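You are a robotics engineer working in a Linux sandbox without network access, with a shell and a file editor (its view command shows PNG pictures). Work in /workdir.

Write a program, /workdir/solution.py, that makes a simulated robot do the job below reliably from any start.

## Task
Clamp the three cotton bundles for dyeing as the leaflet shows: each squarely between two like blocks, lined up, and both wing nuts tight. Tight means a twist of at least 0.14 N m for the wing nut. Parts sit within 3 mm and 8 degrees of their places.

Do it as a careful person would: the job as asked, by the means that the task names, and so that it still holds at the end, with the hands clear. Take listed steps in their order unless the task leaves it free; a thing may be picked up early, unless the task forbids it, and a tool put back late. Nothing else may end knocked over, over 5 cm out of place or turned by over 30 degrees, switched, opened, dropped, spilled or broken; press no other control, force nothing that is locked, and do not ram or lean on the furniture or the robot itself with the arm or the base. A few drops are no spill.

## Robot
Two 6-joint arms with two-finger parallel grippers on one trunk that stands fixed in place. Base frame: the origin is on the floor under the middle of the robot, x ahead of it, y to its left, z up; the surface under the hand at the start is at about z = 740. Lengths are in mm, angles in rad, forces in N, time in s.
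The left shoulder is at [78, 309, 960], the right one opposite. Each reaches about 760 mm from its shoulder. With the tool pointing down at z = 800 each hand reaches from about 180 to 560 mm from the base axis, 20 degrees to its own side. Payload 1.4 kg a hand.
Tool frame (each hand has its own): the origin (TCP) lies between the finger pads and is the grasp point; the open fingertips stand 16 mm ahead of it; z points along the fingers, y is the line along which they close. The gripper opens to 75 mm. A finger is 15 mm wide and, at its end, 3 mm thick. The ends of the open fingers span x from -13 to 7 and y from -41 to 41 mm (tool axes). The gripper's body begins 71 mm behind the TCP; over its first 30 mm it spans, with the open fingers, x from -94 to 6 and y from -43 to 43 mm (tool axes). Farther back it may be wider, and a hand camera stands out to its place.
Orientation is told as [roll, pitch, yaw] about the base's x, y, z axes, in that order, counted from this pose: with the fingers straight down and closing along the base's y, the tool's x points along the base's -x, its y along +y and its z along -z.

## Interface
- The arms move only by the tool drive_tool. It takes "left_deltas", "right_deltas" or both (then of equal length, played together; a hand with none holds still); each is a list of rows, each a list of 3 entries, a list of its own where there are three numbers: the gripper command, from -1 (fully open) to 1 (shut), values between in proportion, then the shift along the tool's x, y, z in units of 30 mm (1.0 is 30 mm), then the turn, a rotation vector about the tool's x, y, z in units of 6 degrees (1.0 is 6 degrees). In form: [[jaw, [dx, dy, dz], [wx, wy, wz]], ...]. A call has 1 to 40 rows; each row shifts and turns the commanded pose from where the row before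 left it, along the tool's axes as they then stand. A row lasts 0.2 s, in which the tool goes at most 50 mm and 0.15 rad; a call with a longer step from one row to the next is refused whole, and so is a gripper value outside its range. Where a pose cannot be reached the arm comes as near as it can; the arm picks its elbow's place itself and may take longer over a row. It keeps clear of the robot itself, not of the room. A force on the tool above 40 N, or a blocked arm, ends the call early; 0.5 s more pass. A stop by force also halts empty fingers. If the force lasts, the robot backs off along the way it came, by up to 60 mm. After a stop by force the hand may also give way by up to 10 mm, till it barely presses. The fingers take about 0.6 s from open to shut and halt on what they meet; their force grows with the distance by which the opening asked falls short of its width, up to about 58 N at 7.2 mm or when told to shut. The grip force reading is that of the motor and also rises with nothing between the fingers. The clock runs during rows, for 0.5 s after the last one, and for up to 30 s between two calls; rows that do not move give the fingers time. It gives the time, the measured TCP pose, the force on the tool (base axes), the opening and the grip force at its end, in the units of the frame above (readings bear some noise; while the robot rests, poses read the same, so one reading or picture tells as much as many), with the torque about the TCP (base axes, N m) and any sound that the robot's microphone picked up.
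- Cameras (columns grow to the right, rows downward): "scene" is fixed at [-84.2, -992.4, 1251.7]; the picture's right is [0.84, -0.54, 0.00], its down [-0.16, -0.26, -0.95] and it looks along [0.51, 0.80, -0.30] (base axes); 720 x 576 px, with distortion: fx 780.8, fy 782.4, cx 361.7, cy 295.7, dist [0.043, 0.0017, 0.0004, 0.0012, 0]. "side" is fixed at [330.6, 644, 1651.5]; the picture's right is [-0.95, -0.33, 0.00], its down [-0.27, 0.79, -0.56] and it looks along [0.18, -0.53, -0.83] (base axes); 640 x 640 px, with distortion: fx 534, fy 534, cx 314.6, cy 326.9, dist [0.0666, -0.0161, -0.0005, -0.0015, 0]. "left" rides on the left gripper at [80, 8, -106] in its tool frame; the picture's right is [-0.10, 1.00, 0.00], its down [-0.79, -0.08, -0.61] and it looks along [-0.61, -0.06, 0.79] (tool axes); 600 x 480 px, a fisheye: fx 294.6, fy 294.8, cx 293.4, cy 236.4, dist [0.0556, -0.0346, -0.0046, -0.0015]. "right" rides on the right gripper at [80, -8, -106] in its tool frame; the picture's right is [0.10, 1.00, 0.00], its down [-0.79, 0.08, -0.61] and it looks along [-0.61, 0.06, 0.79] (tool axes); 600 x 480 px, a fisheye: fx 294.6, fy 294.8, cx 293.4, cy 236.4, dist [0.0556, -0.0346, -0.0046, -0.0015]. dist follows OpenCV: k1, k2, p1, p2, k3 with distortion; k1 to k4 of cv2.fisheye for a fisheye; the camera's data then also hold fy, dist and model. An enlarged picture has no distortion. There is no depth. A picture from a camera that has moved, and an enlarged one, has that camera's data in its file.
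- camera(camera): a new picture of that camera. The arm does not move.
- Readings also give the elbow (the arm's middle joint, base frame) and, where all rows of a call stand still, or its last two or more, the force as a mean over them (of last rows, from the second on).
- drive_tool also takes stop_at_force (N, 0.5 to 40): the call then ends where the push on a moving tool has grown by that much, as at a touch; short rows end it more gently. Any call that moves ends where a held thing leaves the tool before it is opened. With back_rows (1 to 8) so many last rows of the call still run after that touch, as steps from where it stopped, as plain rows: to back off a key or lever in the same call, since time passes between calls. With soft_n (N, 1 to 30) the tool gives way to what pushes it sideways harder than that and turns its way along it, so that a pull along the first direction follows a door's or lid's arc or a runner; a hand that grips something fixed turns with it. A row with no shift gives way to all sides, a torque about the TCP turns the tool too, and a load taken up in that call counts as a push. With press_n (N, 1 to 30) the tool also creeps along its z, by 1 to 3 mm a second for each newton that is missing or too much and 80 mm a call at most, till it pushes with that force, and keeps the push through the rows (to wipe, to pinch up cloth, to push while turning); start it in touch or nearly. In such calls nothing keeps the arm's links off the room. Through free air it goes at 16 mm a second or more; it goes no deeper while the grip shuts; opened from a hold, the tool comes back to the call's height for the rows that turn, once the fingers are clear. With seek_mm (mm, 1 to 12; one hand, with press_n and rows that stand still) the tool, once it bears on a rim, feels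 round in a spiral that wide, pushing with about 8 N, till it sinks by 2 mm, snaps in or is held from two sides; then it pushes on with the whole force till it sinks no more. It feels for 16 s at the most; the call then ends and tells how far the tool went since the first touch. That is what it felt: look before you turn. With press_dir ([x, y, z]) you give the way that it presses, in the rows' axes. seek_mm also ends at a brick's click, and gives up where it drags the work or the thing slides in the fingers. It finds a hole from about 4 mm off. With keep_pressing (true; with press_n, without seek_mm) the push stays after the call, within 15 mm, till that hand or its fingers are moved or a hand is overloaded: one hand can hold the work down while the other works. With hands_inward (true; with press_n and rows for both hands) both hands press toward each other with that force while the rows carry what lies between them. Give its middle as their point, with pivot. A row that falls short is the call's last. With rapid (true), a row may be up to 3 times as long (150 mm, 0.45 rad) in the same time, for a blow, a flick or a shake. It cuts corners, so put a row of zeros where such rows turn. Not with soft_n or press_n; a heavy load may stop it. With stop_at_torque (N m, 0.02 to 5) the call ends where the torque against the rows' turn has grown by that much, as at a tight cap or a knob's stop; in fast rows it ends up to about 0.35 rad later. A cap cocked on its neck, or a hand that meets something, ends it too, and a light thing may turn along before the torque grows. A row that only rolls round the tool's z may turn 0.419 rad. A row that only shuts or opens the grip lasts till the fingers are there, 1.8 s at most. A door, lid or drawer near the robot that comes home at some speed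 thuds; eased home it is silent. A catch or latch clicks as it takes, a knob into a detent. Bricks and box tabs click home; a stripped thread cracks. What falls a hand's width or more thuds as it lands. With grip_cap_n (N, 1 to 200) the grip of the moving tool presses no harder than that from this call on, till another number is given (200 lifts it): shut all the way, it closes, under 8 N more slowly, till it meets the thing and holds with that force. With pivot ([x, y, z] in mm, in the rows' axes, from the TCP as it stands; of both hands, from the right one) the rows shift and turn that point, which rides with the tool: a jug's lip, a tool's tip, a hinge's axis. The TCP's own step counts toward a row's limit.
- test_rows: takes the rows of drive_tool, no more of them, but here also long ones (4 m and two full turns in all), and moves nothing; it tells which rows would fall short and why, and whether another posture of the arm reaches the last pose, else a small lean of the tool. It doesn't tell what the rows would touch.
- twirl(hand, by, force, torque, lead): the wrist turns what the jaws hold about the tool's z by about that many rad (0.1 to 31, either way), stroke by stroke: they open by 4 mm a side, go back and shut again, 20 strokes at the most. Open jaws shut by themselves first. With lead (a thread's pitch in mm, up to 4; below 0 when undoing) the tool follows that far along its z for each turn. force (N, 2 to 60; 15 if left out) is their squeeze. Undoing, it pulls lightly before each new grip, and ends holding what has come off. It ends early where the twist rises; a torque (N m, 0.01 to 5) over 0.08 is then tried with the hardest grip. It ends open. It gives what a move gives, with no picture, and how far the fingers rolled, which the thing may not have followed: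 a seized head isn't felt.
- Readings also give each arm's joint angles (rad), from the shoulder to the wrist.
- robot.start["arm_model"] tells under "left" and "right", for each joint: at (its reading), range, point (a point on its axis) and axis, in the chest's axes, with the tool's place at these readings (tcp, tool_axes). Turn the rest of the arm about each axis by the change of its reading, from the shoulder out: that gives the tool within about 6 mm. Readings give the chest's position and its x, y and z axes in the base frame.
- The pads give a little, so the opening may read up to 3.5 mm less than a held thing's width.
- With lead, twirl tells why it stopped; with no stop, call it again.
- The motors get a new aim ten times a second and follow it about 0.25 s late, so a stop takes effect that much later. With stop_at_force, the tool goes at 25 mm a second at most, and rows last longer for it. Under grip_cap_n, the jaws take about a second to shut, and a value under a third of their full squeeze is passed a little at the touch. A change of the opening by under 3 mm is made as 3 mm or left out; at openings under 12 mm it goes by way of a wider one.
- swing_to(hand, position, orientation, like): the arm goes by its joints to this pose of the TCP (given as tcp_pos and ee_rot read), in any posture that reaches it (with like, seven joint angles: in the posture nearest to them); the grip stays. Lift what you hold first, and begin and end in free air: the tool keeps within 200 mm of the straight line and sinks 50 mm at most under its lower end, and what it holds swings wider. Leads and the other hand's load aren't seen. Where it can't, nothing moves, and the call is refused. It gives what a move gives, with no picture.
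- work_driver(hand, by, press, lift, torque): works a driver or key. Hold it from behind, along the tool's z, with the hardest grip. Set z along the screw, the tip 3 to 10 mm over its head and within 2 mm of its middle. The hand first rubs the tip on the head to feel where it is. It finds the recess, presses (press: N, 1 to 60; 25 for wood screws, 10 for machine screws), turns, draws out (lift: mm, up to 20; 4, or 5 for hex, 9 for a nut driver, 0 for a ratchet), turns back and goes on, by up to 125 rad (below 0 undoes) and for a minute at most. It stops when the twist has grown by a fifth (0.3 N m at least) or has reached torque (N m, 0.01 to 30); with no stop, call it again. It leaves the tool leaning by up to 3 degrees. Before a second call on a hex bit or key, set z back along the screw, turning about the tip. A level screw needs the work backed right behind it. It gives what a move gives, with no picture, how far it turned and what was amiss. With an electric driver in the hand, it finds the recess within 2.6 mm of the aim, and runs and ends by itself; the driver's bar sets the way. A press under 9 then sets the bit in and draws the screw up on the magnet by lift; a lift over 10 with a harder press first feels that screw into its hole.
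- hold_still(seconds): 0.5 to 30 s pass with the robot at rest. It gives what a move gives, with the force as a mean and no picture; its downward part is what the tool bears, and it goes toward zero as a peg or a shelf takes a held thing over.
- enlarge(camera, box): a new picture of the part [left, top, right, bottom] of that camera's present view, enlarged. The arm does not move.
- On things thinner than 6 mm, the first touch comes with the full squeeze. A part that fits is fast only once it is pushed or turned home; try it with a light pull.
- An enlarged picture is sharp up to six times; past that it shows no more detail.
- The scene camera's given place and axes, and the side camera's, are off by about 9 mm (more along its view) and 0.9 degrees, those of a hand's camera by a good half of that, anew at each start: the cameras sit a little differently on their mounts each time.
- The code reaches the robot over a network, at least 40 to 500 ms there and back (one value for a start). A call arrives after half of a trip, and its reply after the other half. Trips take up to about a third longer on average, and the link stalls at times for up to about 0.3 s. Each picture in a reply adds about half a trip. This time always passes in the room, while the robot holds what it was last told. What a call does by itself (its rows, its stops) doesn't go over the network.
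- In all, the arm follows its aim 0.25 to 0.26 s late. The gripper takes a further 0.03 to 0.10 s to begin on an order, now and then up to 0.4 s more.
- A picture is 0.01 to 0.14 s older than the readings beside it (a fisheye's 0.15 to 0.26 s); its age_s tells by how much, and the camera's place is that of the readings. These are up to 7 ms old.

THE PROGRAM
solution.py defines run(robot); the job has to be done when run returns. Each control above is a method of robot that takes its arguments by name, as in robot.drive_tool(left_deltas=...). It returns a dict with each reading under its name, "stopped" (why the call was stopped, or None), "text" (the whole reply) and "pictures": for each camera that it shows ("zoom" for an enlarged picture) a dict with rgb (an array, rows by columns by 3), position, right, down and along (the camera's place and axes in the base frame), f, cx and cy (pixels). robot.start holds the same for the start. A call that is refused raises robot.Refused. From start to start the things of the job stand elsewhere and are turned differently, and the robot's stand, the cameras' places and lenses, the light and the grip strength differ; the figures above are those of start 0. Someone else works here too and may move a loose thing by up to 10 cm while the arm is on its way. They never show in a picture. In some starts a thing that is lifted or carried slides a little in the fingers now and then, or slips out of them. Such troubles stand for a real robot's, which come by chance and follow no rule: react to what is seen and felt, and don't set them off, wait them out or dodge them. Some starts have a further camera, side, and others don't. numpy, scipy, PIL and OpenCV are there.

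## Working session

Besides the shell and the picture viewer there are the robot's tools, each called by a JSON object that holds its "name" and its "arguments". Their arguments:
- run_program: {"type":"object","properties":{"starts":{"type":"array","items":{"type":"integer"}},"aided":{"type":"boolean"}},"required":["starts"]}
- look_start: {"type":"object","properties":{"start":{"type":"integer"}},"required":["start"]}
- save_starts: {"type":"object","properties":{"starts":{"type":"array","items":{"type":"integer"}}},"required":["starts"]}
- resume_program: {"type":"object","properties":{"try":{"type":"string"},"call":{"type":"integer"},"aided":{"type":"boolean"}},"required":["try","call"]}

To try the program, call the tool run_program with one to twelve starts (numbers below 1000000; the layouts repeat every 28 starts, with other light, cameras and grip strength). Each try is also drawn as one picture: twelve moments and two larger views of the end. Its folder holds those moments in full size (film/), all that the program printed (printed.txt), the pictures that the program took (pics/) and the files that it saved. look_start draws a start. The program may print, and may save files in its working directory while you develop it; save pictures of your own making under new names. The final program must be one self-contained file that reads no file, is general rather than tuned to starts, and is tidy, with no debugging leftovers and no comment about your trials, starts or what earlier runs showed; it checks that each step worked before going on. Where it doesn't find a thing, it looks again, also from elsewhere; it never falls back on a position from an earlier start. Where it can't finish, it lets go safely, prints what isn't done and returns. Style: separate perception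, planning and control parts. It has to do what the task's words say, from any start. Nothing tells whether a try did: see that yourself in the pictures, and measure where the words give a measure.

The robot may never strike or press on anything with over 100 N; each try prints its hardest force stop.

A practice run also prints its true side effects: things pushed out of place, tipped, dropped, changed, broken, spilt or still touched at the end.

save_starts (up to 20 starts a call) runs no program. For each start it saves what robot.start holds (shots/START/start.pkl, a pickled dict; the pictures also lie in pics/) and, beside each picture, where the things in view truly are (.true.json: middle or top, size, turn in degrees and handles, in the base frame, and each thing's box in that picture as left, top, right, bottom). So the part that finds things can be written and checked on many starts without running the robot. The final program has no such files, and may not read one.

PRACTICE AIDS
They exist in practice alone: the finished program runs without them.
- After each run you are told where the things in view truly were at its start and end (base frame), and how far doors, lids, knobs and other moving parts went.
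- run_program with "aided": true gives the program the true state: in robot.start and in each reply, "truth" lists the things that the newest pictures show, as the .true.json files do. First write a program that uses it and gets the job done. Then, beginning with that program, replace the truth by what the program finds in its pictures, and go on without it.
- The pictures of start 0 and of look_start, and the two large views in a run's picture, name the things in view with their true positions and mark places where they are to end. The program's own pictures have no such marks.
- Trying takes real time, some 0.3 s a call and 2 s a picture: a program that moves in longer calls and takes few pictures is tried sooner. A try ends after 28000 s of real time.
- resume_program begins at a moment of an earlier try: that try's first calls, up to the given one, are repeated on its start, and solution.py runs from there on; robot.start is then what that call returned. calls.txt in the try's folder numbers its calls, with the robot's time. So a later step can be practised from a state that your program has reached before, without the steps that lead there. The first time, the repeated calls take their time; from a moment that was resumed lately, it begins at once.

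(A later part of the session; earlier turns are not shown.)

```bash
cd /workdir; sed -n 720,1130p solution.py
```

```text
    def correct(self, step):
        self.value = self.value + step if self.value.ndim == 1 else self.value @ twist_pose(step)

    def uncertain(self):
        return Uncertain(self.value, self.rows, np.eye(6))


def spread(sideways, up, tilt, yaw):
    """Standard deviations of a twist, from millimetres and degrees."""
    return np.array([sideways, sideways, up, tilt * DEG, tilt * DEG, yaw * DEG])


SHOULDER_OUT, UPPER_ARM, FOREARM, WRIST_LINK = 20.0, 264.0, 252.2, 74.0
WRIST_IN_TOOL = np.array([-44.0, 0.0, -166.3])
JOINT_RANGES = np.array([(-1.6, 1.6), (-1.2, 1.9), (0.36, 2.65), (-1.1, 1.70), (-1.35, 1.35), (-1.98, 1.98)])
EASY_ELBOW = 0.6                         # a straighter arm follows small corrections poorly
HAND_OUTPOSTS = [(80, 0, -106), (0, 25, -85), (0, -25, -85), (-70, 25, -85), (-70, -25, -85)]
PLATFORM_CORNER = (196, 450, 862)
ARM_ERRORS = np.r_[np.array([0.6, 1.0, 1.0, 4.0, 4.0, 6.0, 1.0, 1.0, 1.0, 0.25, 0.7, 0.25]) * DEG, 20, 20, 20]
DRIFT = spread(1.4, 1.0, 0.3, 0.25)


class Arm:
    """An arm's readings, and how its true pose differs from them.

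    The joints are: azimuth, upper arm from upright, bend of elbow, bend of wrist, lean, roll.
    The errors are an offset for each, six terms of sag and a shift of the whole arm; what they
    leave out is the drift, which holds only near the pose at which it was seen.
    """

    def __init__(self, name, estimate, reply):
        self.name = name
        self.side = 1 if name == 'left' else -1
        self.root = np.array([60.0, 300.0 * self.side, 960.0])
        self.errors = Unknown(estimate, np.zeros(len(ARM_ERRORS)), ARM_ERRORS)
        self.drift = Unknown(estimate, np.eye(4), DRIFT)
        self.mount = Unknown(estimate, np.eye(4), spread(4, 6, 0.5, 0.5))
        self.calibrated = False
        self.read = None
        self.note(reply)
        self.fisheye = View(reply['pictures'][name])
        self.lens = inverse(self.read) @ self.fisheye.pose
        usual = tool_pose(self.point(0.0, 420, 820), 0.0, 0.15)
        position_is_about_right = Fit(usual, 1.0, 1.0, np.diag([1 / 5 ** 2] * 3 + [0] * 3), np.zeros(6))
        estimate.absorb(self.uncertain(usual), position_is_about_right)

    def note(self, reply):
        turned = Rotation.from_euler('xyz', reply[self.name + '_ee_rot']).as_matrix()
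        self.opening = reply[self.name + '_grip_width']
        self.note_pose(pose(turned @ FINGERS_DOWN, reply[self.name + '_tcp_pos']))

    def note_pose(self, read):
        if self.read is not None:
            step = twist_between(self.read, read)
            kept = math.exp(-(length(step[:3]) + 150 * length(step[3:])) / 150)
            self.drift.value = blend(np.eye(4), self.drift.value, kept)
            self.drift.loosen(DRIFT * math.sqrt(1 - kept ** 2), kept)
        self.read = read

    def point(self, azimuth, radius, z):
        return np.r_[(self.root + radius * heading(azimuth))[:2], z]

    def polar(self, point):
        x, y = point[:2] - self.root[:2]
        return math.atan2(y, x), math.hypot(x, y)

    def joints(self, tool):
        """The joint angles for a pose; beyond the arm's length, those of the stretched arm."""
        x, y, z = apply(tool, WRIST_IN_TOOL) - self.root
        azimuth = math.atan2(y, x)
        local = rotation((0, 0, -azimuth)) @ tool[:3, :3]
        lean = math.asin(max(-1.0, min(1.0, local[1, 2])))
        slope = math.atan2(local[0, 2], local[2, 2]) % (2 * math.pi)
        roll = math.atan2(-local[1, 0], local[1, 1])
        out = math.hypot(x, y) - SHOULDER_OUT - WRIST_LINK * math.sin(slope)
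        up = z - WRIST_LINK * math.cos(slope)
        cosine = (out * out + up * up - UPPER_ARM ** 2 - FOREARM ** 2) / (2 * UPPER_ARM * FOREARM)
        elbow = math.acos(max(-1.0, min(1.0, cosine)))
        upper = math.atan2(out, up) - math.atan2(FOREARM * math.sin(elbow), UPPER_ARM + FOREARM * math.cos(elbow))
        return np.array([azimuth, upper, elbow, slope - upper - elbow, lean, roll])

    def forward(self, joints):
        azimuth, upper, elbow, wrist, lean, roll = joints
        slopes = np.cumsum([upper, elbow, wrist])
        links = np.array([UPPER_ARM, FOREARM, WRIST_LINK])
        centre = self.point(azimuth, SHOULDER_OUT + links @ np.sin(slopes), self.root[2] + links @ np.cos(slopes))
        turned = Rotation.from_euler('ZYX', (azimuth, slopes[2], -lean)).as_matrix() @ rotation((0, 0, -roll))
        return pose(turned, centre - turned @ WRIST_IN_TOOL)

    def skeleton(self, tool):
        """Points along the middle of the arm, from the shoulder to the palm and out to the camera."""
        azimuth, upper, elbow = self.joints(tool)[:3]
        knots = [self.point(azimuth, SHOULDER_OUT, self.root[2])]
        for link, slope in ((UPPER_ARM, upper), (FOREARM, upper + elbow)):
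            knots.append(knots[-1] + link * (math.sin(slope) * heading(azimuth) + (0, 0, math.cos(slope))))
        knots += list(apply(tool, [WRIST_IN_TOOL, (-44, 0, -80), (60, 0, -106)]))
        return np.vstack([np.linspace(a, b, 5) for a, b in zip(knots, knots[1:])])

    def true_pose(self, read, errors=None):
        errors = self.errors.value if errors is None else errors
        joints = self.joints(read)
        upper, forearm, hand = np.cumsum(joints[1:4])
        sag = errors[6:12] * np.sin([upper, forearm, hand, joints[5] + math.pi / 2, joints[4], joints[5]])
        bent = joints + errors[:6] + (0, sag[0], sag[1], sag[2] + sag[3], sag[4] + sag[5], 0)
        return shift(*errors[12:]) @ self.forward(bent) @ inverse(self.forward(joints)) @ read

    def reading_for(self, tool, rounds=3):
        """What the arm must read for the tool to truly stand at this pose."""
        read = tool
        for _ in range(rounds):
            read = read @ inverse(self.true_pose(read) @ self.drift.value) @ tool
        return read

    def joints_for(self, tool):
        """The joint angles at which the tool truly stands at this pose; a nearly straight arm needs more care."""
        joints = self.joints(self.reading_for(tool, rounds=1))
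        return joints if joints[2] > EASY_ELBOW else self.joints(self.reading_for(tool))

    def slack(self, tool):
        """How far the joints stay inside their ranges at this pose; below zero it is out of reach."""
        joints = self.joints_for(tool)
        return float(np.minimum(joints - JOINT_RANGES[:, 0], JOINT_RANGES[:, 1] - joints).min())

    def meets_body(self, tool):
        """Whether the camera or the hand would come too near the robot's platform or the arm's own foot."""
        outposts = apply(self.reading_for(tool, rounds=1), HAND_OUTPOSTS)
        return bool((np.abs(outposts) < PLATFORM_CORNER).all(1).any()) or self.polar(outposts[0])[1] < 105

    @property
    def pose(self):
        return self.true_pose(self.read) @ self.drift.value

    def uncertain(self, read=None):
        read = self.read if read is None else read
        tool = self.true_pose(read)
        slope = [twist_between(tool, self.true_pose(read, self.errors.value + 1e-4 * step)) / 1e-4
                 for step in np.eye(len(ARM_ERRORS))]
        return Uncertain(tool, self.errors.rows, np.transpose(slope)) @ self.drift.uncertain()

    def camera_in_tool(self):
        return Uncertain(self.lens) @ self.mount.uncertain()


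ON_TABLE = spread(1000, 0.3, 0.3, 60)
NUDGED = spread(2.5, 0.3, 0.3, 4)
ASKEW = spread(8, 8, 10, 20)
IN_FINGERS = spread(2.5, 2.0, 3, 3)
BAR_IN_FINGERS = np.array([2.5, 0.2, 2.0, 0.3 * DEG, 3 * DEG, 0.15 * DEG])


class Part:
    """A thing of the job.  Its holder is None for the table, else the base or an arm.

    A part that is settled in its place on the base serves as a mark of where the base is.
    """

    def __init__(self, shape, estimate):
        self.shape = shape
        self.local = Unknown(estimate, np.eye(4), ON_TABLE)
        self.holder = None
        self.found = self.settled = self.went_astray = False

    def put(self, holder, place, doubt):
        """From now on the part moves with this holder; `place` is its pose in the room."""
        self.holder, self.settled = holder, False
        self.local.reset(place if holder is None else inverse(holder.pose) @ place,
                         np.r_[doubt[:5], min(doubt[5], self.shape.symmetry / 4)])

    def lose(self):
        """Nothing is known any more of where the part is."""
        self.put(None, flat_on_table(self.pose), ON_TABLE)
        self.found, self.went_astray = False, True

    def play(self):
        """How the part may shift on its holder."""
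        if self.holder is None:
            return NUDGED
        return BAR_IN_FINGERS if self.shape is BAR else IN_FINGERS

    @property
    def pose(self):
        return self.local.value if self.holder is None else self.holder.pose @ self.local.value

    @property
    def position(self):
        return self.pose[:3, 3]

    def uncertain(self):
        return self.local.uncertain() if self.holder is None else self.holder.uncertain() @ self.local.uncertain()


# ======================================================================================
# Perception: looking with the hands' cameras
# ======================================================================================

GOOD_SUPPORT = 0.5
MOST_CAMERA_TILT = 12 * DEG              # from its reckoned pose; a fit that needs more is a false one
FISHEYE_SIZE = np.array([600, 480])


class Scene:
    """All that is known of the arms, the table and the parts, and the ways to learn more."""

    def __init__(self, robot):
        self.robot = robot
        self.estimate = Estimate()
        self.arms = [Arm(name, self.estimate, robot.start) for name in ('left', 'right')]
        kinds = BLOCKS * 2 + [BUNDLE] * 3 + [BAR, BASE] + [NUT] * 2
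        self.parts = [Part(shape, self.estimate) for shape in kinds]
        self.base, self.bar = (self.parts[kinds.index(shape)] for shape in (BASE, BAR))
        self.table_sights = []           # arm, its reading, and its camera's rays to the rim of the top in view
        self.table_outline = np.zeros((0, 2), np.float32)
        self.table_depth = 0.0

    def standing(self, *but):
        """The parts whose places are known and that no hand holds."""
        holders = (None, self.base) if self.base.found else (None,)
        return [part for part in self.parts if part.found and part.holder in holders and part not in but]

    def on_table(self):
        return [part for part in self.standing() if part.holder is None]

    def has_double(self, part):
        """Whether a like part is known to stand in the same place, so that one thing has been taken for two."""
        return any(other.shape is part.shape and length(other.position - part.position) < 10
                   for other in self.standing(part))

    def room_on_table(self, point):
        """How far a point lies inside the table's edge, and short of the leaflet that stands behind the parts."""
        inside = cv2.pointPolygonTest(self.table_outline, (float(point[0]), float(point[1])), True)
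        return min(inside, self.table_depth - point[0])

    # ---------------------------------------------------------------- pictures

    def _view(self, arm, reply):
        view = View(next(iter(reply['pictures'].values())))
        view.arm = arm
        arm.note_pose(view.pose @ inverse(arm.lens))         # a joint may have crept since the last move
        return view

    def wide_view(self, arm):
        return self._view(arm, self.robot.camera(camera=arm.name))

    def close_view(self, arm, points, border):
        """An enlarged picture that holds the points in the room, with so many pixels about them."""
        uv = arm.fisheye.pixels(apply(inverse(arm.pose @ arm.camera_in_tool().value), points))
        half = np.clip(np.ptp(uv, axis=0).max() / 2 + border, 50, 160)
        middle = np.clip((uv.min(0) + uv.max(0)) / 2, half, FISHEYE_SIZE - half)
        box = [int(side) for side in (*(middle - half), *(middle + half))]
        return self._view(arm, self.robot.enlarge(camera=arm.name, box=box))

    def _stage(self, view, part=None):
        """Give the view its present best pose, and as screens all that may hide the part."""
        tool = inverse(view.arm.camera_in_tool().value)
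        view.pose = view.arm.pose @ inverse(tool)
        view.screens = [(finger_shape(round(view.arm.opening)), tool, 1.5), (PALM, tool, 2.0)]
        view.screens += [(gripper_shape(round(arm.opening)), inverse(view.pose) @ arm.pose, 3.0)
                         for arm in self.arms if arm is not view.arm]
        for other in self.parts:
            if part is not None and other.found and other is not part:
                margin = 1.5 if other.position[2] > part.position[2] + 3 else -0.5
                if part is self.base and other.settled and other.local.value[2, 3] < BOARD_TOP:
                    margin = 4.0
                view.screens.append((other.shape, inverse(view.pose) @ other.pose, margin))

    def _in_camera(self, view, part):
        if part.holder is view.arm:
            return view.arm.camera_in_tool().inverse() @ part.local.uncertain()
        return (view.arm.uncertain() @ view.arm.camera_in_tool()).inverse() @ part.uncertain()

    def _vagueness(self, view, part):
        """About how far the part may be from where the view is expected to show it."""
        return math.sqrt(np.trace(self.estimate.doubt(self._in_camera(view, part))[:3, :3]))

    # ---------------------------------------------------------------- measuring

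    def calibrate_camera(self, arm):
        """Learn from the open fingers where the camera sits on the hand."""
        view = self._view(arm, self.robot.enlarge(camera=arm.name, box=[170, 120, 430, 380]))
        expected = arm.camera_in_tool().inverse()
        view.screens = [(PALM, expected.value, 8.0)]
        fingers, doubt = finger_shape(WIDEST_OPENING), self.estimate.doubt(expected)
        fit = max((match(view, fingers, shift(z=depth) @ expected.value, doubt)
                   for depth in (0, -5, 5, -10, 10, -15, 15)), key=lambda fit: fit.support)
        arm.calibrated = fit.support > 0.7
        if arm.calibrated:
            self.estimate.absorb(expected, fit)

    def shown(self, view, part):
        """The share of the part's edges that the view should show."""
        self._stage(view, part)
        return project_edges(view, part.shape, inverse(view.pose) @ part.pose).shown

    def _fit(self, view, part, known=np.zeros((6, 6))):
        self._stage(view, part)
        expected = self._in_camera(view, part)
        doubt = np.linalg.inv(np.linalg.inv(self.estimate.doubt(expected)) + known)
        fit = match(view, part.shape, expected.value, doubt)
        if fit.shown < 0.12 and part.shape.radius < 60:
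            fit.support = 0.0
        elif part.holder is not view.arm and colour_match(view, part.shape, fit.place) < 0.35:
            fit.support -= 0.22          # glare can wash a colour out, so very clear edges still count
        return fit

    def measure(self, view, part):
        """Look for the part about where it is thought to be, and learn from it if it is there."""
        fit = self._fit(view, part)
        if fit.support < GOOD_SUPPORT:
            return False
        if self.estimate.weigh(self._in_camera(view, part), fit)[2] > 4.5:
            moved = self.base if part.settled else part
            moved.local.loosen(2 * moved.play())
            fit = max(self._fit(view, part), fit, key=lambda fit: fit.support)
        self.estimate.absorb(self._in_camera(view, part), fit)
        return True

    def _is_laden(self, part):
        return any(other.holder is part for other in self.parts)

    def _adopt(self, view, part, place):
        """Give the part the place of a patch, if its shape fits there."""
        before, fits, guesses = part.pose, [], [place]
        laden = self._is_laden(part)
        if part is self.base:
            guesses.append(place @ turn(z=math.pi))
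        if laden:
            guesses = [max(guesses, key=lambda guess: guess[:3, 0] @ before[:3, 0])]
        for guess in guesses:
            part.put(None, guess, ON_TABLE)
            sight = unit(apply(inverse(guess), view.pose[:3, 3]))
            known = np.diag([0, 0, 0, 0, 0, (3 * DEG) ** -2 if part.shape.radius > 60 else 0.0])
            known[:3, :3] = (np.eye(3) - np.outer(sight, sight)) / 4 ** 2
            fits.append(self._fit(view, part, known))
        fit = max(fits, key=lambda fit: fit.support)
        if fit.support < (0.6 if part.shape in (BASE, NUT) else 0.75) or fit.shown < (0.4 if laden else 0.7) \
                or tilt_of(view.pose @ fit.place) > MOST_CAMERA_TILT:
            part.put(None, before, ON_TABLE)
            return False
        part.put(None, flat_on_table(view.pose @ fit.place), ON_TABLE)
        self.estimate.absorb(self._in_camera(view, part), fit)
        part.found = True
        self.table_depth = max(self.table_depth, apply(part.pose, part.shape.corners)[:, 0].max() + 25)
        return True

    def _taken(self, view, point):
        """Whether a known part stands at this point of the table or hides it."""
        for other in self.standing() + [part for part in self.parts if isinstance(part.holder, Arm)]:
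            back = inverse(other.pose)
            if other.shape.hides(apply(back, view.pose[:3, 3]), apply(back, [point + (0, 0, 10)]), 7.0)[0]:
                return True
        return False

    def missing(self, *shapes):
        return [part for part in self.parts if not part.found and (part.shape in shapes or not shapes)]

    def _guesses(self, view, shape):
        """Places in the room at which the view may show a missing part of this shape."""
        if self.missing(shape):
            self._stage(view)
            yield from list(patches(view, shape))[:6]
        if self.missing(shape) and shape is not NUT:
            self._stage(view, self.missing(shape)[0])
            cover, place = best_cover(view, shape)
            if cover > (0.9 if shape.radius > 60 else 1.15):
                yield place

    def discover(self, view):
        """Search a wide view for the parts whose places are not known; for the base first, if it bears some."""
        base_first = self._is_laden(self.base) and not self.base.found
        for shape in [BASE] if base_first else BLOCKS + [BUNDLE, BASE, BAR, NUT]:
            for place in self._guesses(view, shape):
                self._stage(view)
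                point = place[:3, 3]
                clear = view.shows(apply(inverse(view.pose), [point]))[0] and not self._taken(view, point)
                if self.missing(shape) and clear and length(point - view.pose[:3, 3]) < 560:
                    part = min(self.missing(shape), key=lambda part: length(part.position - point))
                    closer = self.close_view(view.arm, [point + (0, 0, 10)], 50) if shape is NUT else view
                    self._adopt(closer, part, place)

    def _nearest_side(self, point):
        """How far the point lies outside the nearest part on the table, seen from above, and in which direction."""
        options = []
        for other in self.on_table():
            planes = other.shape.solids[0].planes
            sides = planes[np.abs(planes[:, 2]) < 0.9]
            outside = sides @ (*apply(inverse(other.pose), point), 1)
            options.append((outside.max(), other.pose[:3, :3] @ sides[outside.argmax(), :3]))
        return min(options, key=lambda option: option[0])

    def _askew_guesses(self, view, part):
        """Poses in the room at which the view may show a part that lies on another one or leans against it."""
        for z in TABLE_Z + np.array([5, 25, 50]):
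            self._stage(view, part)
            cover, place = best_cover(view, part.shape, z)
            middle = place[:3, 3] + (0, 0, 12)
            distance, outward = self._nearest_side(middle)
            if cover > 0.7 and distance < part.shape.radius + 5 and length(middle - view.pose[:3, 3]) < 450:
                for tilt in (0, 20 * DEG, 40 * DEG):
                    turned = rotation(tilt * np.cross((0, 0, 1), outward)) @ place[:3, :3]
                    yield pose(turned, middle) @ shift(z=-part.shape.height / 2)

    def _adopt_askew(self, view, part):
        """Search for a missing part that does not lie flat on the table; it is then reckoned with the base."""
        before, fits = part.pose, []
        for guess in self._askew_guesses(view, part):
            part.put(self.base, guess, ASKEW)
            fit = self._fit(view, part)
            foot = apply(view.pose, fit.place[:3, 3])
            if fit.shown > 0.8 and all(length(other.position - foot) > 14 for other in self.standing(self.base)):
                fits.append(fit)
```

```bash
cd /workdir; sed -n 1130,1520p solution.py
```

```text
                fits.append(fit)
        fit = max(fits, key=lambda fit: fit.support, default=None)
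        part.put(None, before, ON_TABLE)
        if fit is None or fit.support < 0.8:
            return
        place = view.pose @ fit.place
        if all(other.shape.distance(apply(inverse(other.pose) @ place, part.shape.points)).min() > 8
               for other in self.standing()):
            self._adopt(view, part, flat_on_table(place))            # it has nothing to lean on
        else:
            part.put(self.base, place, ASKEW)
            self.estimate.absorb(self._in_camera(view, part), fit)
            part.found = True

    def _table_top(self, view):
        """Points of the table's top that the view shows.

        A finger that mirrors the table has its colour too, and so has its front, below which the colour ends.
        """
        self._stage(view)
        mask = cv2.erode((view.share('table') > 0.7).astype(np.uint8), np.ones((7, 7)))
        _, labels, stats, _ = cv2.connectedComponentsWithStats(mask)
        large = np.isin(labels, np.flatnonzero(stats[1:, cv2.CC_STAT_AREA] > 3000) + 1)
        ground = view.on_level(np.argwhere(large)[::11, ::-1], TABLE_Z)
        points, below = (apply(inverse(view.pose), ground - (0, 0, depth)) for depth in (0, TABLE_THICKNESS))
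        columns, rows = np.clip(view.pixels(below), 0, view.size - 1).astype(int).T
        return ground[view.shows(points) & (np.linalg.norm(points, axis=1) < 410) & large[rows, columns]]

    def _note_table(self, view):
        """Draw the table's outline anew from this view and the earlier ones, by what is now known of the arms."""
        top = self._table_top(view)
        if len(top):
            corners = top[cv2.convexHull(top[:, :2].astype(np.float32), returnPoints=False)[:, 0]]
            self.table_sights.append((view.arm, view.arm.read, apply(inverse(view.pose), corners)))
            ground = np.vstack([down_to(TABLE_Z, arm.true_pose(read) @ arm.camera_in_tool().value, rays)
                                for arm, read, rays in self.table_sights])
            self.table_outline = cv2.convexHull(ground[:, :2].astype(np.float32))[:, 0]

    def measure_closely(self, arm, part):
        """Measure the part, and the settled ones under it, in one enlarged picture."""
        under = [other for other in self.standing(part)
                 if other.settled and length((other.position - part.position)[:2]) < 20]
        view = self.close_view(arm, np.vstack([apply(each.pose, each.shape.corners) for each in [part] + under]), 14)
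        for other in under:
            if self.shown(view, other) > 0.2:
                self.measure(view, other)
        return self.measure(view, part)

    def measure_afresh(self, arm, part):
        """Measure the part in a wide view, with more doubt of where it lies on its holder."""
        part.local.loosen(2 * part.play())
        return self.measure(self.wide_view(arm), part)

    def follow(self, arm, part):
        """Measure a part that may have shifted on its holder."""
        return self.measure_closely(arm, part) or self.measure_afresh(arm, part)

    def measure_ends(self, arm, bar):
        """Measure the base and the bar over it, in an enlarged picture of each end; tells whether the bar was seen."""
        box = np.array([(x, y, z) for x in (-30, 30) for y, z in ((-36, 0), (36, 0), (0, 130))])
        eye, seen = apply(arm.pose, arm.lens[:3, 3]), False
        for x in sorted(STUDS, key=lambda x: length(apply(self.base.pose, (x, 0, 0)) - eye)):
            view = self.close_view(arm, apply(self.base.pose, box + (x, 0, 0)), 6)
            view.depth_error = 0.02
            self.measure(view, self.base)
            seen |= self.measure(view, bar)
        return seen

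    def _clearest_first(self, view, *parts):
        return sorted(parts, key=lambda part: -self._fit(view, part).support)

    def measure_clamp(self, arm):
        """Measure the base and the bar on it in a wide view."""
        view = self.wide_view(arm)
        return any([self.measure(view, part) for part in self._clearest_first(view, self.bar, self.base)])

    def _stud_view(self, arm, nut):
        """An enlarged picture of a nut and the bar under it."""
        x = math.copysign(STUDS[1], apply(inverse(self.base.pose), nut.position)[0])
        about = apply(self.base.pose, [(x + a, b, BAR_TOP) for a in (-22, 22) for b in (-22, 22)])
        return self.close_view(arm, np.vstack([about, apply(nut.pose, NUT.corners)]), 4)

    def measure_stud(self, arm, nut):
        """Measure a nut, and the bar and the stud under it."""
        view = self._stud_view(arm, nut)
        parts = self._clearest_first(view, self.bar, nut) + [self.base]
        return all([self.measure(view, part) for part in parts][:2])

    def find_on_stud(self, arm, nut):
        """Search for a nut on its stud, at any height and however it is turned."""
        def support(guess):
            nut.local.reset(guess, spread(0.2, 2, 0.5, 10))
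            return self._fit(view, nut).support

        view, x = self._stud_view(arm, nut), math.copysign(STUDS[1], nut.local.value[0, 3])
        self.measure(view, self.bar)
        support(max((level_pose(x, 0, BAR_TOP + z, yaw * DEG) for z in (1, 5) for yaw in range(0, 180, 15)),
                    key=support))
        return self.measure(view, nut)

    def measure_clamped(self, arm, part):
        """Measure a part under the bar, with the base and the bar as marks, in one enlarged picture."""
        section = ((-36, 0), (36, 0), (-20, BAR_TOP), (20, BAR_TOP))
        about = [(part.local.value[0, 3] + x, y, z) for x in (-30, 30) for y, z in section]
        view = self.close_view(arm, apply(self.base.pose, about), 4)
        return [self.measure(view, each) for each in (self.base, self.bar, part)][-1]

    def _soundest_first(self, view, parts):
        """The parts in the order in which to measure them.

        While the camera's pose is in doubt, a part that has been moved, or whose twin is taken for it,
        would mislead the estimate; so those go first that lie off their places as most others do.
        """
        if all(self._vagueness(view, part) > 7 for part in parts):
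            fits = {part: self._fit(view, part) for part in parts}
            offsets = {part: unit(fit.place[:3, 3]) - unit(self._in_camera(view, part).value[:3, 3])
                       for part, fit in fits.items() if fit.support > GOOD_SUPPORT}
            common = np.median([np.zeros(3), *offsets.values()], axis=0)
            return sorted(parts, key=lambda part: length(offsets.get(part, 1.0) - common))
        return sorted(parts, key=lambda part: length(part.position - view.arm.pose[:3, 3]) - part.shape.radius)

    def scan(self, arm):
        """Take a wide view: follow up the standing parts, note which are gone, find missing ones.

        Gives the parts that were seen.
        """
        def distance(part):
            return length(part.position - view.pose[:3, 3])

        view = self.wide_view(arm)
        shown = {part: self.shown(view, part) for part in self.standing() if part.holder is None or part.settled}
        in_view = [part for part in shown if shown[part] > (0.12 if part is self.base else 0.3)
                   and distance(part) < (260 if part.shape is NUT else 480)]
        seen = []
        for part in self._soundest_first(view, in_view):
            if part.settled and self._vagueness(view, part) > 12:
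                continue                 # it could be mistaken for its neighbour
            if self.measure(view, part):
                seen.append(part)
            elif shown[part] > 0.75 and distance(part) < 380 and part.shape is not NUT and not part.settled:
                part.found = False
        unknown = self.missing()
        self.discover(view)
        for part in self.missing(*BLOCKS, BUNDLE, BAR):
            if part.went_astray and seen and self.base.found:
                self._adopt_askew(view, part)
        seen += [part for part in unknown if part.found]
        if len(seen) > 1:
            self._note_table(view)
        return seen

    def forget(self):
        """Doubt what has been learnt of the arms, and where things stand on the table."""
        for arm in self.arms:
            arm.errors.loosen(0.5 * ARM_ERRORS)
        for part in self.on_table():
            if not self._is_laden(part):
                part.lose()
        self.base.local.loosen(5 * NUDGED)


# ======================================================================================
# Planning
# ======================================================================================

@dataclass
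class Grip:
    """How a kind of part is held."""
    width: float
    force: float
    tip_height: float                    # of the fingertips over the part's underside
    yaw: float = 0.0                     # of the tool in the part's frame
    across: float = 0.0                  # from the part's origin to the middle between the jaws
    pitch: float = 14 * DEG              # the one that suits best
    offsets: tuple = (0,)                # where along the part it may be held

    @property
    def opening(self):
        return min(WIDEST_OPENING, round(self.width + 22))

    @property
    def release(self):
        return round(self.width + 12)


GRIPS = {'round': Grip(38, 30, 7.0),
         'square': Grip(33.6, 30, 7.0),
         'triangle': Grip(37.5, 30, 7.0, across=6.25),
         'bundle': Grip(52, 15, 4.5),
         'bar': Grip(40, 55, 3.0, pitch=3 * DEG, offsets=(0, -30, 30)),
         'nut': Grip(36, 200, 6.0, yaw=math.pi / 2)}
STUD_GRIP = Grip(6, 55, 50)
PITCHES = np.array([14, 3, 24, -8, 33, 41, 46]) * DEG
FINE_PITCHES = PITCHES[:4]
PAD_MIDDLE, FINGERTIP = (-1.0, 0.0, 11.0), [(6.5, 0.0, 16.0), (-6.5, 0.0, 16.0)]
HOOK_GAP, HOOK_HEIGHT = 12, 2.5          # where the fingertips come down to hook an edge: behind it, over the table
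SHUT_TIPS = [(x, y, 16.0) for x in (-6.5, 6.5) for y in (-2.5, 2.5)]
TABLE_GRID = np.array([(x, y, TABLE_Z) for x in range(240, 620, 20) for y in range(-640, 660, 20)])
LOOK_HEIGHT = 45.0
IMPOSSIBLE = 100.0
STROKE_END = 90 * DEG                    # of the hand, to either side of the arm's direction


def grasp_pose(grip, pitch, flip=0.0):
    """The tool's pose in the frame of a part that it grips."""
    tool = tool_pose((0, 0, 0), 0.0, pitch)
    tool[:3, 3] = -apply(tool, PAD_MIDDLE)[0], 0, grip.tip_height - apply(tool, FINGERTIP)[:, 2].min()
    return shift(y=grip.across) @ turn(z=grip.yaw + flip) @ tool


def ways_to_hold(shape, pitches):
    """The grasps of a kind of part at these pitches, each with its cost."""
    grip = GRIPS[shape.name]
    return [(2.5 * abs(pitch - grip.pitch) + abs(offset) / 60, shift(offset) @ grasp_pose(grip, pitch, flip))
            for pitch in pitches for flip in ((0.0, math.pi) if grip.across else (0.0,)) for offset in grip.offsets]


def squared_in_jaws(held):
    """The pose in the tool's frame that a part takes when the jaws shut on its flat y faces."""
    across = np.array([0.0, math.copysign(1, held[1, 1]), 0.0])
    return pose(rotation(np.cross(held[:3, 1], across)) @ held[:3, :3], held[:3, 3] * (1, 0, 1))


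def tool_yaw(tool):
    return math.atan2(-tool[0, 1], tool[1, 1])


def gap(shape, place, part, floor=0.0):
    """About the least distance, up to 40 mm, from a shape at a pose to what of a part rises above the floor."""
    bodies = [body for body in part.shape.bodies if part.position[2] + body.vertices[:, 2].max() > floor]
    points = apply(inverse(part.pose) @ place, shape.points)
    points = points[(points[:, 2] < part.shape.height + 40) & (np.hypot(*points[:, :2].T) < part.shape.radius + 60)]
    if not len(points) or not bodies:
        return 40.0
    edges = apply(inverse(place) @ part.pose, np.vstack([body.points for body in bodies]))
    return float(min(*(body.distance(points).min() for body in bodies), shape.distance(edges).min(), 40.0))


@dataclass
class Move:
    """An arm that takes a part by a grasp, and the pose to which it is to bring the part."""
    cost: float
    arm: Arm
    grasp: np.ndarray
    goal: np.ndarray


def easiest(moves):
    return min((move for move in moves if move.cost < IMPOSSIBLE), key=lambda move: move.cost, default=None)


class Planner:
    """Chooses arms, grasps, places and paths from what the scene knows."""

    def __init__(self, scene):
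        self.scene = scene
        self.failed_grasps = []          # poses of the tool; the next attempt comes from another side

    def clearance(self, shape, place, *ignored, floor=0.0):
        return min((gap(shape, place, part, floor) for part in self.scene.standing(*ignored)), default=40.0)

    # ---------------------------------------------------------------- paths

    @staticmethod
    def within_reach(arm, tool):
        """The pose, drawn in or raised forward as far as the elbow and the wrist need it."""
        for _ in range(40):
            elbow, wrist = arm.joints_for(tool)[2:4]
            azimuth = arm.polar(tool[:3, 3])[0]
            if elbow < JOINT_RANGES[2, 0] - 0.03:
                tool = shift(*-4 * heading(azimuth)) @ tool
            elif wrist > JOINT_RANGES[3, 1]:
                tool = pose(rotation(1.5 * DEG * heading(azimuth - math.pi / 2)) @ tool[:3, :3], tool[:3, 3])
            else:
                break
        return tool

    def sweep(self, arm, start, end):
        """Poses from start to end, round the arm's root and the way that the wrist can turn."""
        def unfold(tool):
            azimuth, radius = arm.polar(tool[:3, 3])
            yaw = azimuth + wrap(tool_yaw(tool) - azimuth)
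            return np.array([azimuth, radius, tool[2, 3], yaw]), turn(z=-yaw) @ pose(tool[:3, :3])

        (first, first_lean), (last, last_lean) = unfold(start), unfold(end)
        count = 1 + int(max(length(end[:3, 3] - start[:3, 3]) / 30, abs(last[3] - first[3]) / 0.25))
        poses = []
        for share in np.linspace(0, 1, count + 1):
            azimuth, radius, z, yaw = first + (last - first) * share
            tool = level_pose(*arm.point(azimuth, radius, z), yaw) @ blend(first_lean, last_lean, share)
            poses.append(self.within_reach(arm, tool))
        return poses

    def route(self, arm, goal):
        """Up, across and down to the goal, no higher than is needed to pass well clear of things."""
        start = arm.pose
        bodies = [(gripper_shape(5 * math.ceil(arm.opening / 5)), np.eye(4))]
        bodies += [(part.shape, part.local.value) for part in self.scene.parts if part.holder is arm]
        for height in TABLE_Z + np.array([160] if self.scene.missing() else [40, 65, 90, 115, 135, 160]):
            path = self.sweep(arm, *(shift(z=max(0, height - tool[2, 3])) @ tool for tool in (start, goal)))
            if all(self.clearance(shape, tool @ local) > 14 for tool in path for shape, local in bodies) \
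                    and not any(map(arm.meets_body, path)):
                break
        return path

    @staticmethod
    def facing(arm, position, target):
        """The tool's pose at a position from which its camera has the target in the free part of its picture."""
        yaw, pitch = math.atan2(*(target - position)[1::-1]), 0.0
        for _ in range(3):
            sight = target - apply(tool_pose(position, yaw, pitch), arm.lens[:3, 3])
            pitch = math.atan2(length(sight[:2]), -sight[2]) - 17 * DEG
        return tool_pose(position, yaw, pitch)

    def watch_poses(self, watcher, worker, tool):
        """Two poses from which the watcher together best sees the bar's ends past the worker at this pose."""
        base = self.scene.base.pose
        middle = apply(base, (0, 0, 60))
        ends = apply(base, [(x, 0, z) for x in STUDS for z in (BOARD_TOP + 10, STUD_TOP + 15)])
        busy, gripper, back = worker.skeleton(tool), gripper_shape(40), inverse(tool)

        def keeps_off(watching):
            return nearest(np.vstack([watcher.skeleton(watching), watching[:3, 3]]), np.vstack([busy, ends])) > 150

        poses, gains = [], []
        for offset, radius, z in itertools.product(range(-60, 31, 10), range(240, 600, 50), range(900, 1110, 40)):
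            position = watcher.point(watcher.polar(middle)[0] - offset * DEG * watcher.side, radius, z)
            watching = self.facing(watcher, position, middle)
            if not 230 < position[0] < 560 or watcher.slack(watching) < 0.05 or watcher.meets_body(watching) \
                    or not keeps_off(watching):
                continue
            eye = apply(watching, watcher.lens[:3, 3])
            free = ~gripper.hides(apply(back, eye), apply(back, ends), 12.0)
            free &= [nearest(np.linspace(eye, end, 20), busy[:15]) > 60 for end in ends]
            sights = ends[1::2] - eye
            worth = (0.1 + 0.9 * free.reshape(2, 2).all(1)) * (400 / np.linalg.norm(sights, axis=1)) ** 2
            worth *= ramp(unit(eye - middle)[2], 0.2, 0.45)
            poses.append(watching)
            gains.append([w * (np.eye(3) - np.outer(s, s)) for w, s in zip(worth, unit(sights))])
        gains = np.reshape(gains, (-1, 2, 3, 3))
        doubts = np.trace(np.linalg.inv(gains[:, None] + gains + 0.05 * np.eye(3)), axis1=3, axis2=4).sum(2)
        for pair in np.transpose(np.unravel_index(np.argsort(doubts, axis=None), doubts.shape)):
            if all(map(keeps_off, self.sweep(watcher, *(poses[k] for k in pair)))):
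                return [poses[k] for k in pair]
        return []

    # ---------------------------------------------------------------- grasps

    def strain(self, arm, tool, opening, *ignored):
        """How awkward it is to work at this pose of the tool; at least IMPOSSIBLE where it cannot be done."""
        slack = min(arm.slack(tool), arm.slack(shift(z=30) @ tool) + 0.02)
        gripper = gripper_shape(opening)
        heights = apply(tool, gripper.corners)[:, 2]
        too_low = heights < TABLE_Z + np.where(gripper.corners[:, 2] < -20, 7, 0.5)
        if slack < 0 or too_low.any() or arm.meets_body(tool):
            return IMPOSSIBLE * (2 + abs(slack))
        clearance = self.clearance(gripper, tool, *ignored, floor=heights.min() - 1.0)
        if clearance < 2.5:
            return IMPOSSIBLE + 2.5 - clearance
        failures = sum(length(twist_between(tool, failed) * (1, 1, 1, 50, 50, 50)) < 30
                       for failed in self.failed_grasps)
        return 4 * max(0.0, 0.2 - slack) + max(0.0, 1 - clearance / 12) + 0.15 * abs(arm.joints(tool)[5]) + failures

    def best_turn(self, arm, part, place, grasp, opening=None):
        """The least strain of holding the part at a place by this grasp, and the place turned to suit."""
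        opening = opening or GRIPS[part.shape.name].release
        turned = [place @ like for like in part.shape.likenesses()]
        return min(((self.strain(arm, each @ grasp, opening, part), each) for each in turned),
                   key=lambda option: option[0])

    def pickups(self, part, pitches):
        """For each arm and way to hold the part: its cost, the arm and the grasp."""
        for arm, (cost, grasp) in itertools.product(self.scene.arms, ways_to_hold(part.shape, pitches)):
            if arm.polar(part.position)[1] < 720:
                strain, turned = self.best_turn(arm, part, part.pose, grasp, GRIPS[part.shape.name].opening)
                if strain < IMPOSSIBLE:
                    yield strain + cost, arm, inverse(part.pose) @ turned @ grasp

    def goal_strain(self, arm, part, goal, grasp):
        """The strain of holding the part at its goal; a nut also has to be turned there.

        The arm that is farther from the base is only used where it has reach to spare for lining the part up.
        """
        if part.shape is NUT:
            return self.stroke_strain(arm, part, goal, grasp)
        strain, turned = self.best_turn(arm, part, goal, grasp)
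        stretched = strain < IMPOSSIBLE and arm.joints_for(shift(z=30) @ turned @ grasp)[2] < EASY_ELBOW
        return IMPOSSIBLE if stretched and arm is not self.builder(self.scene.base.pose) else strain

    def direct(self, part, goal):
        """The easiest way to take the part to the goal in one go, or None."""
```

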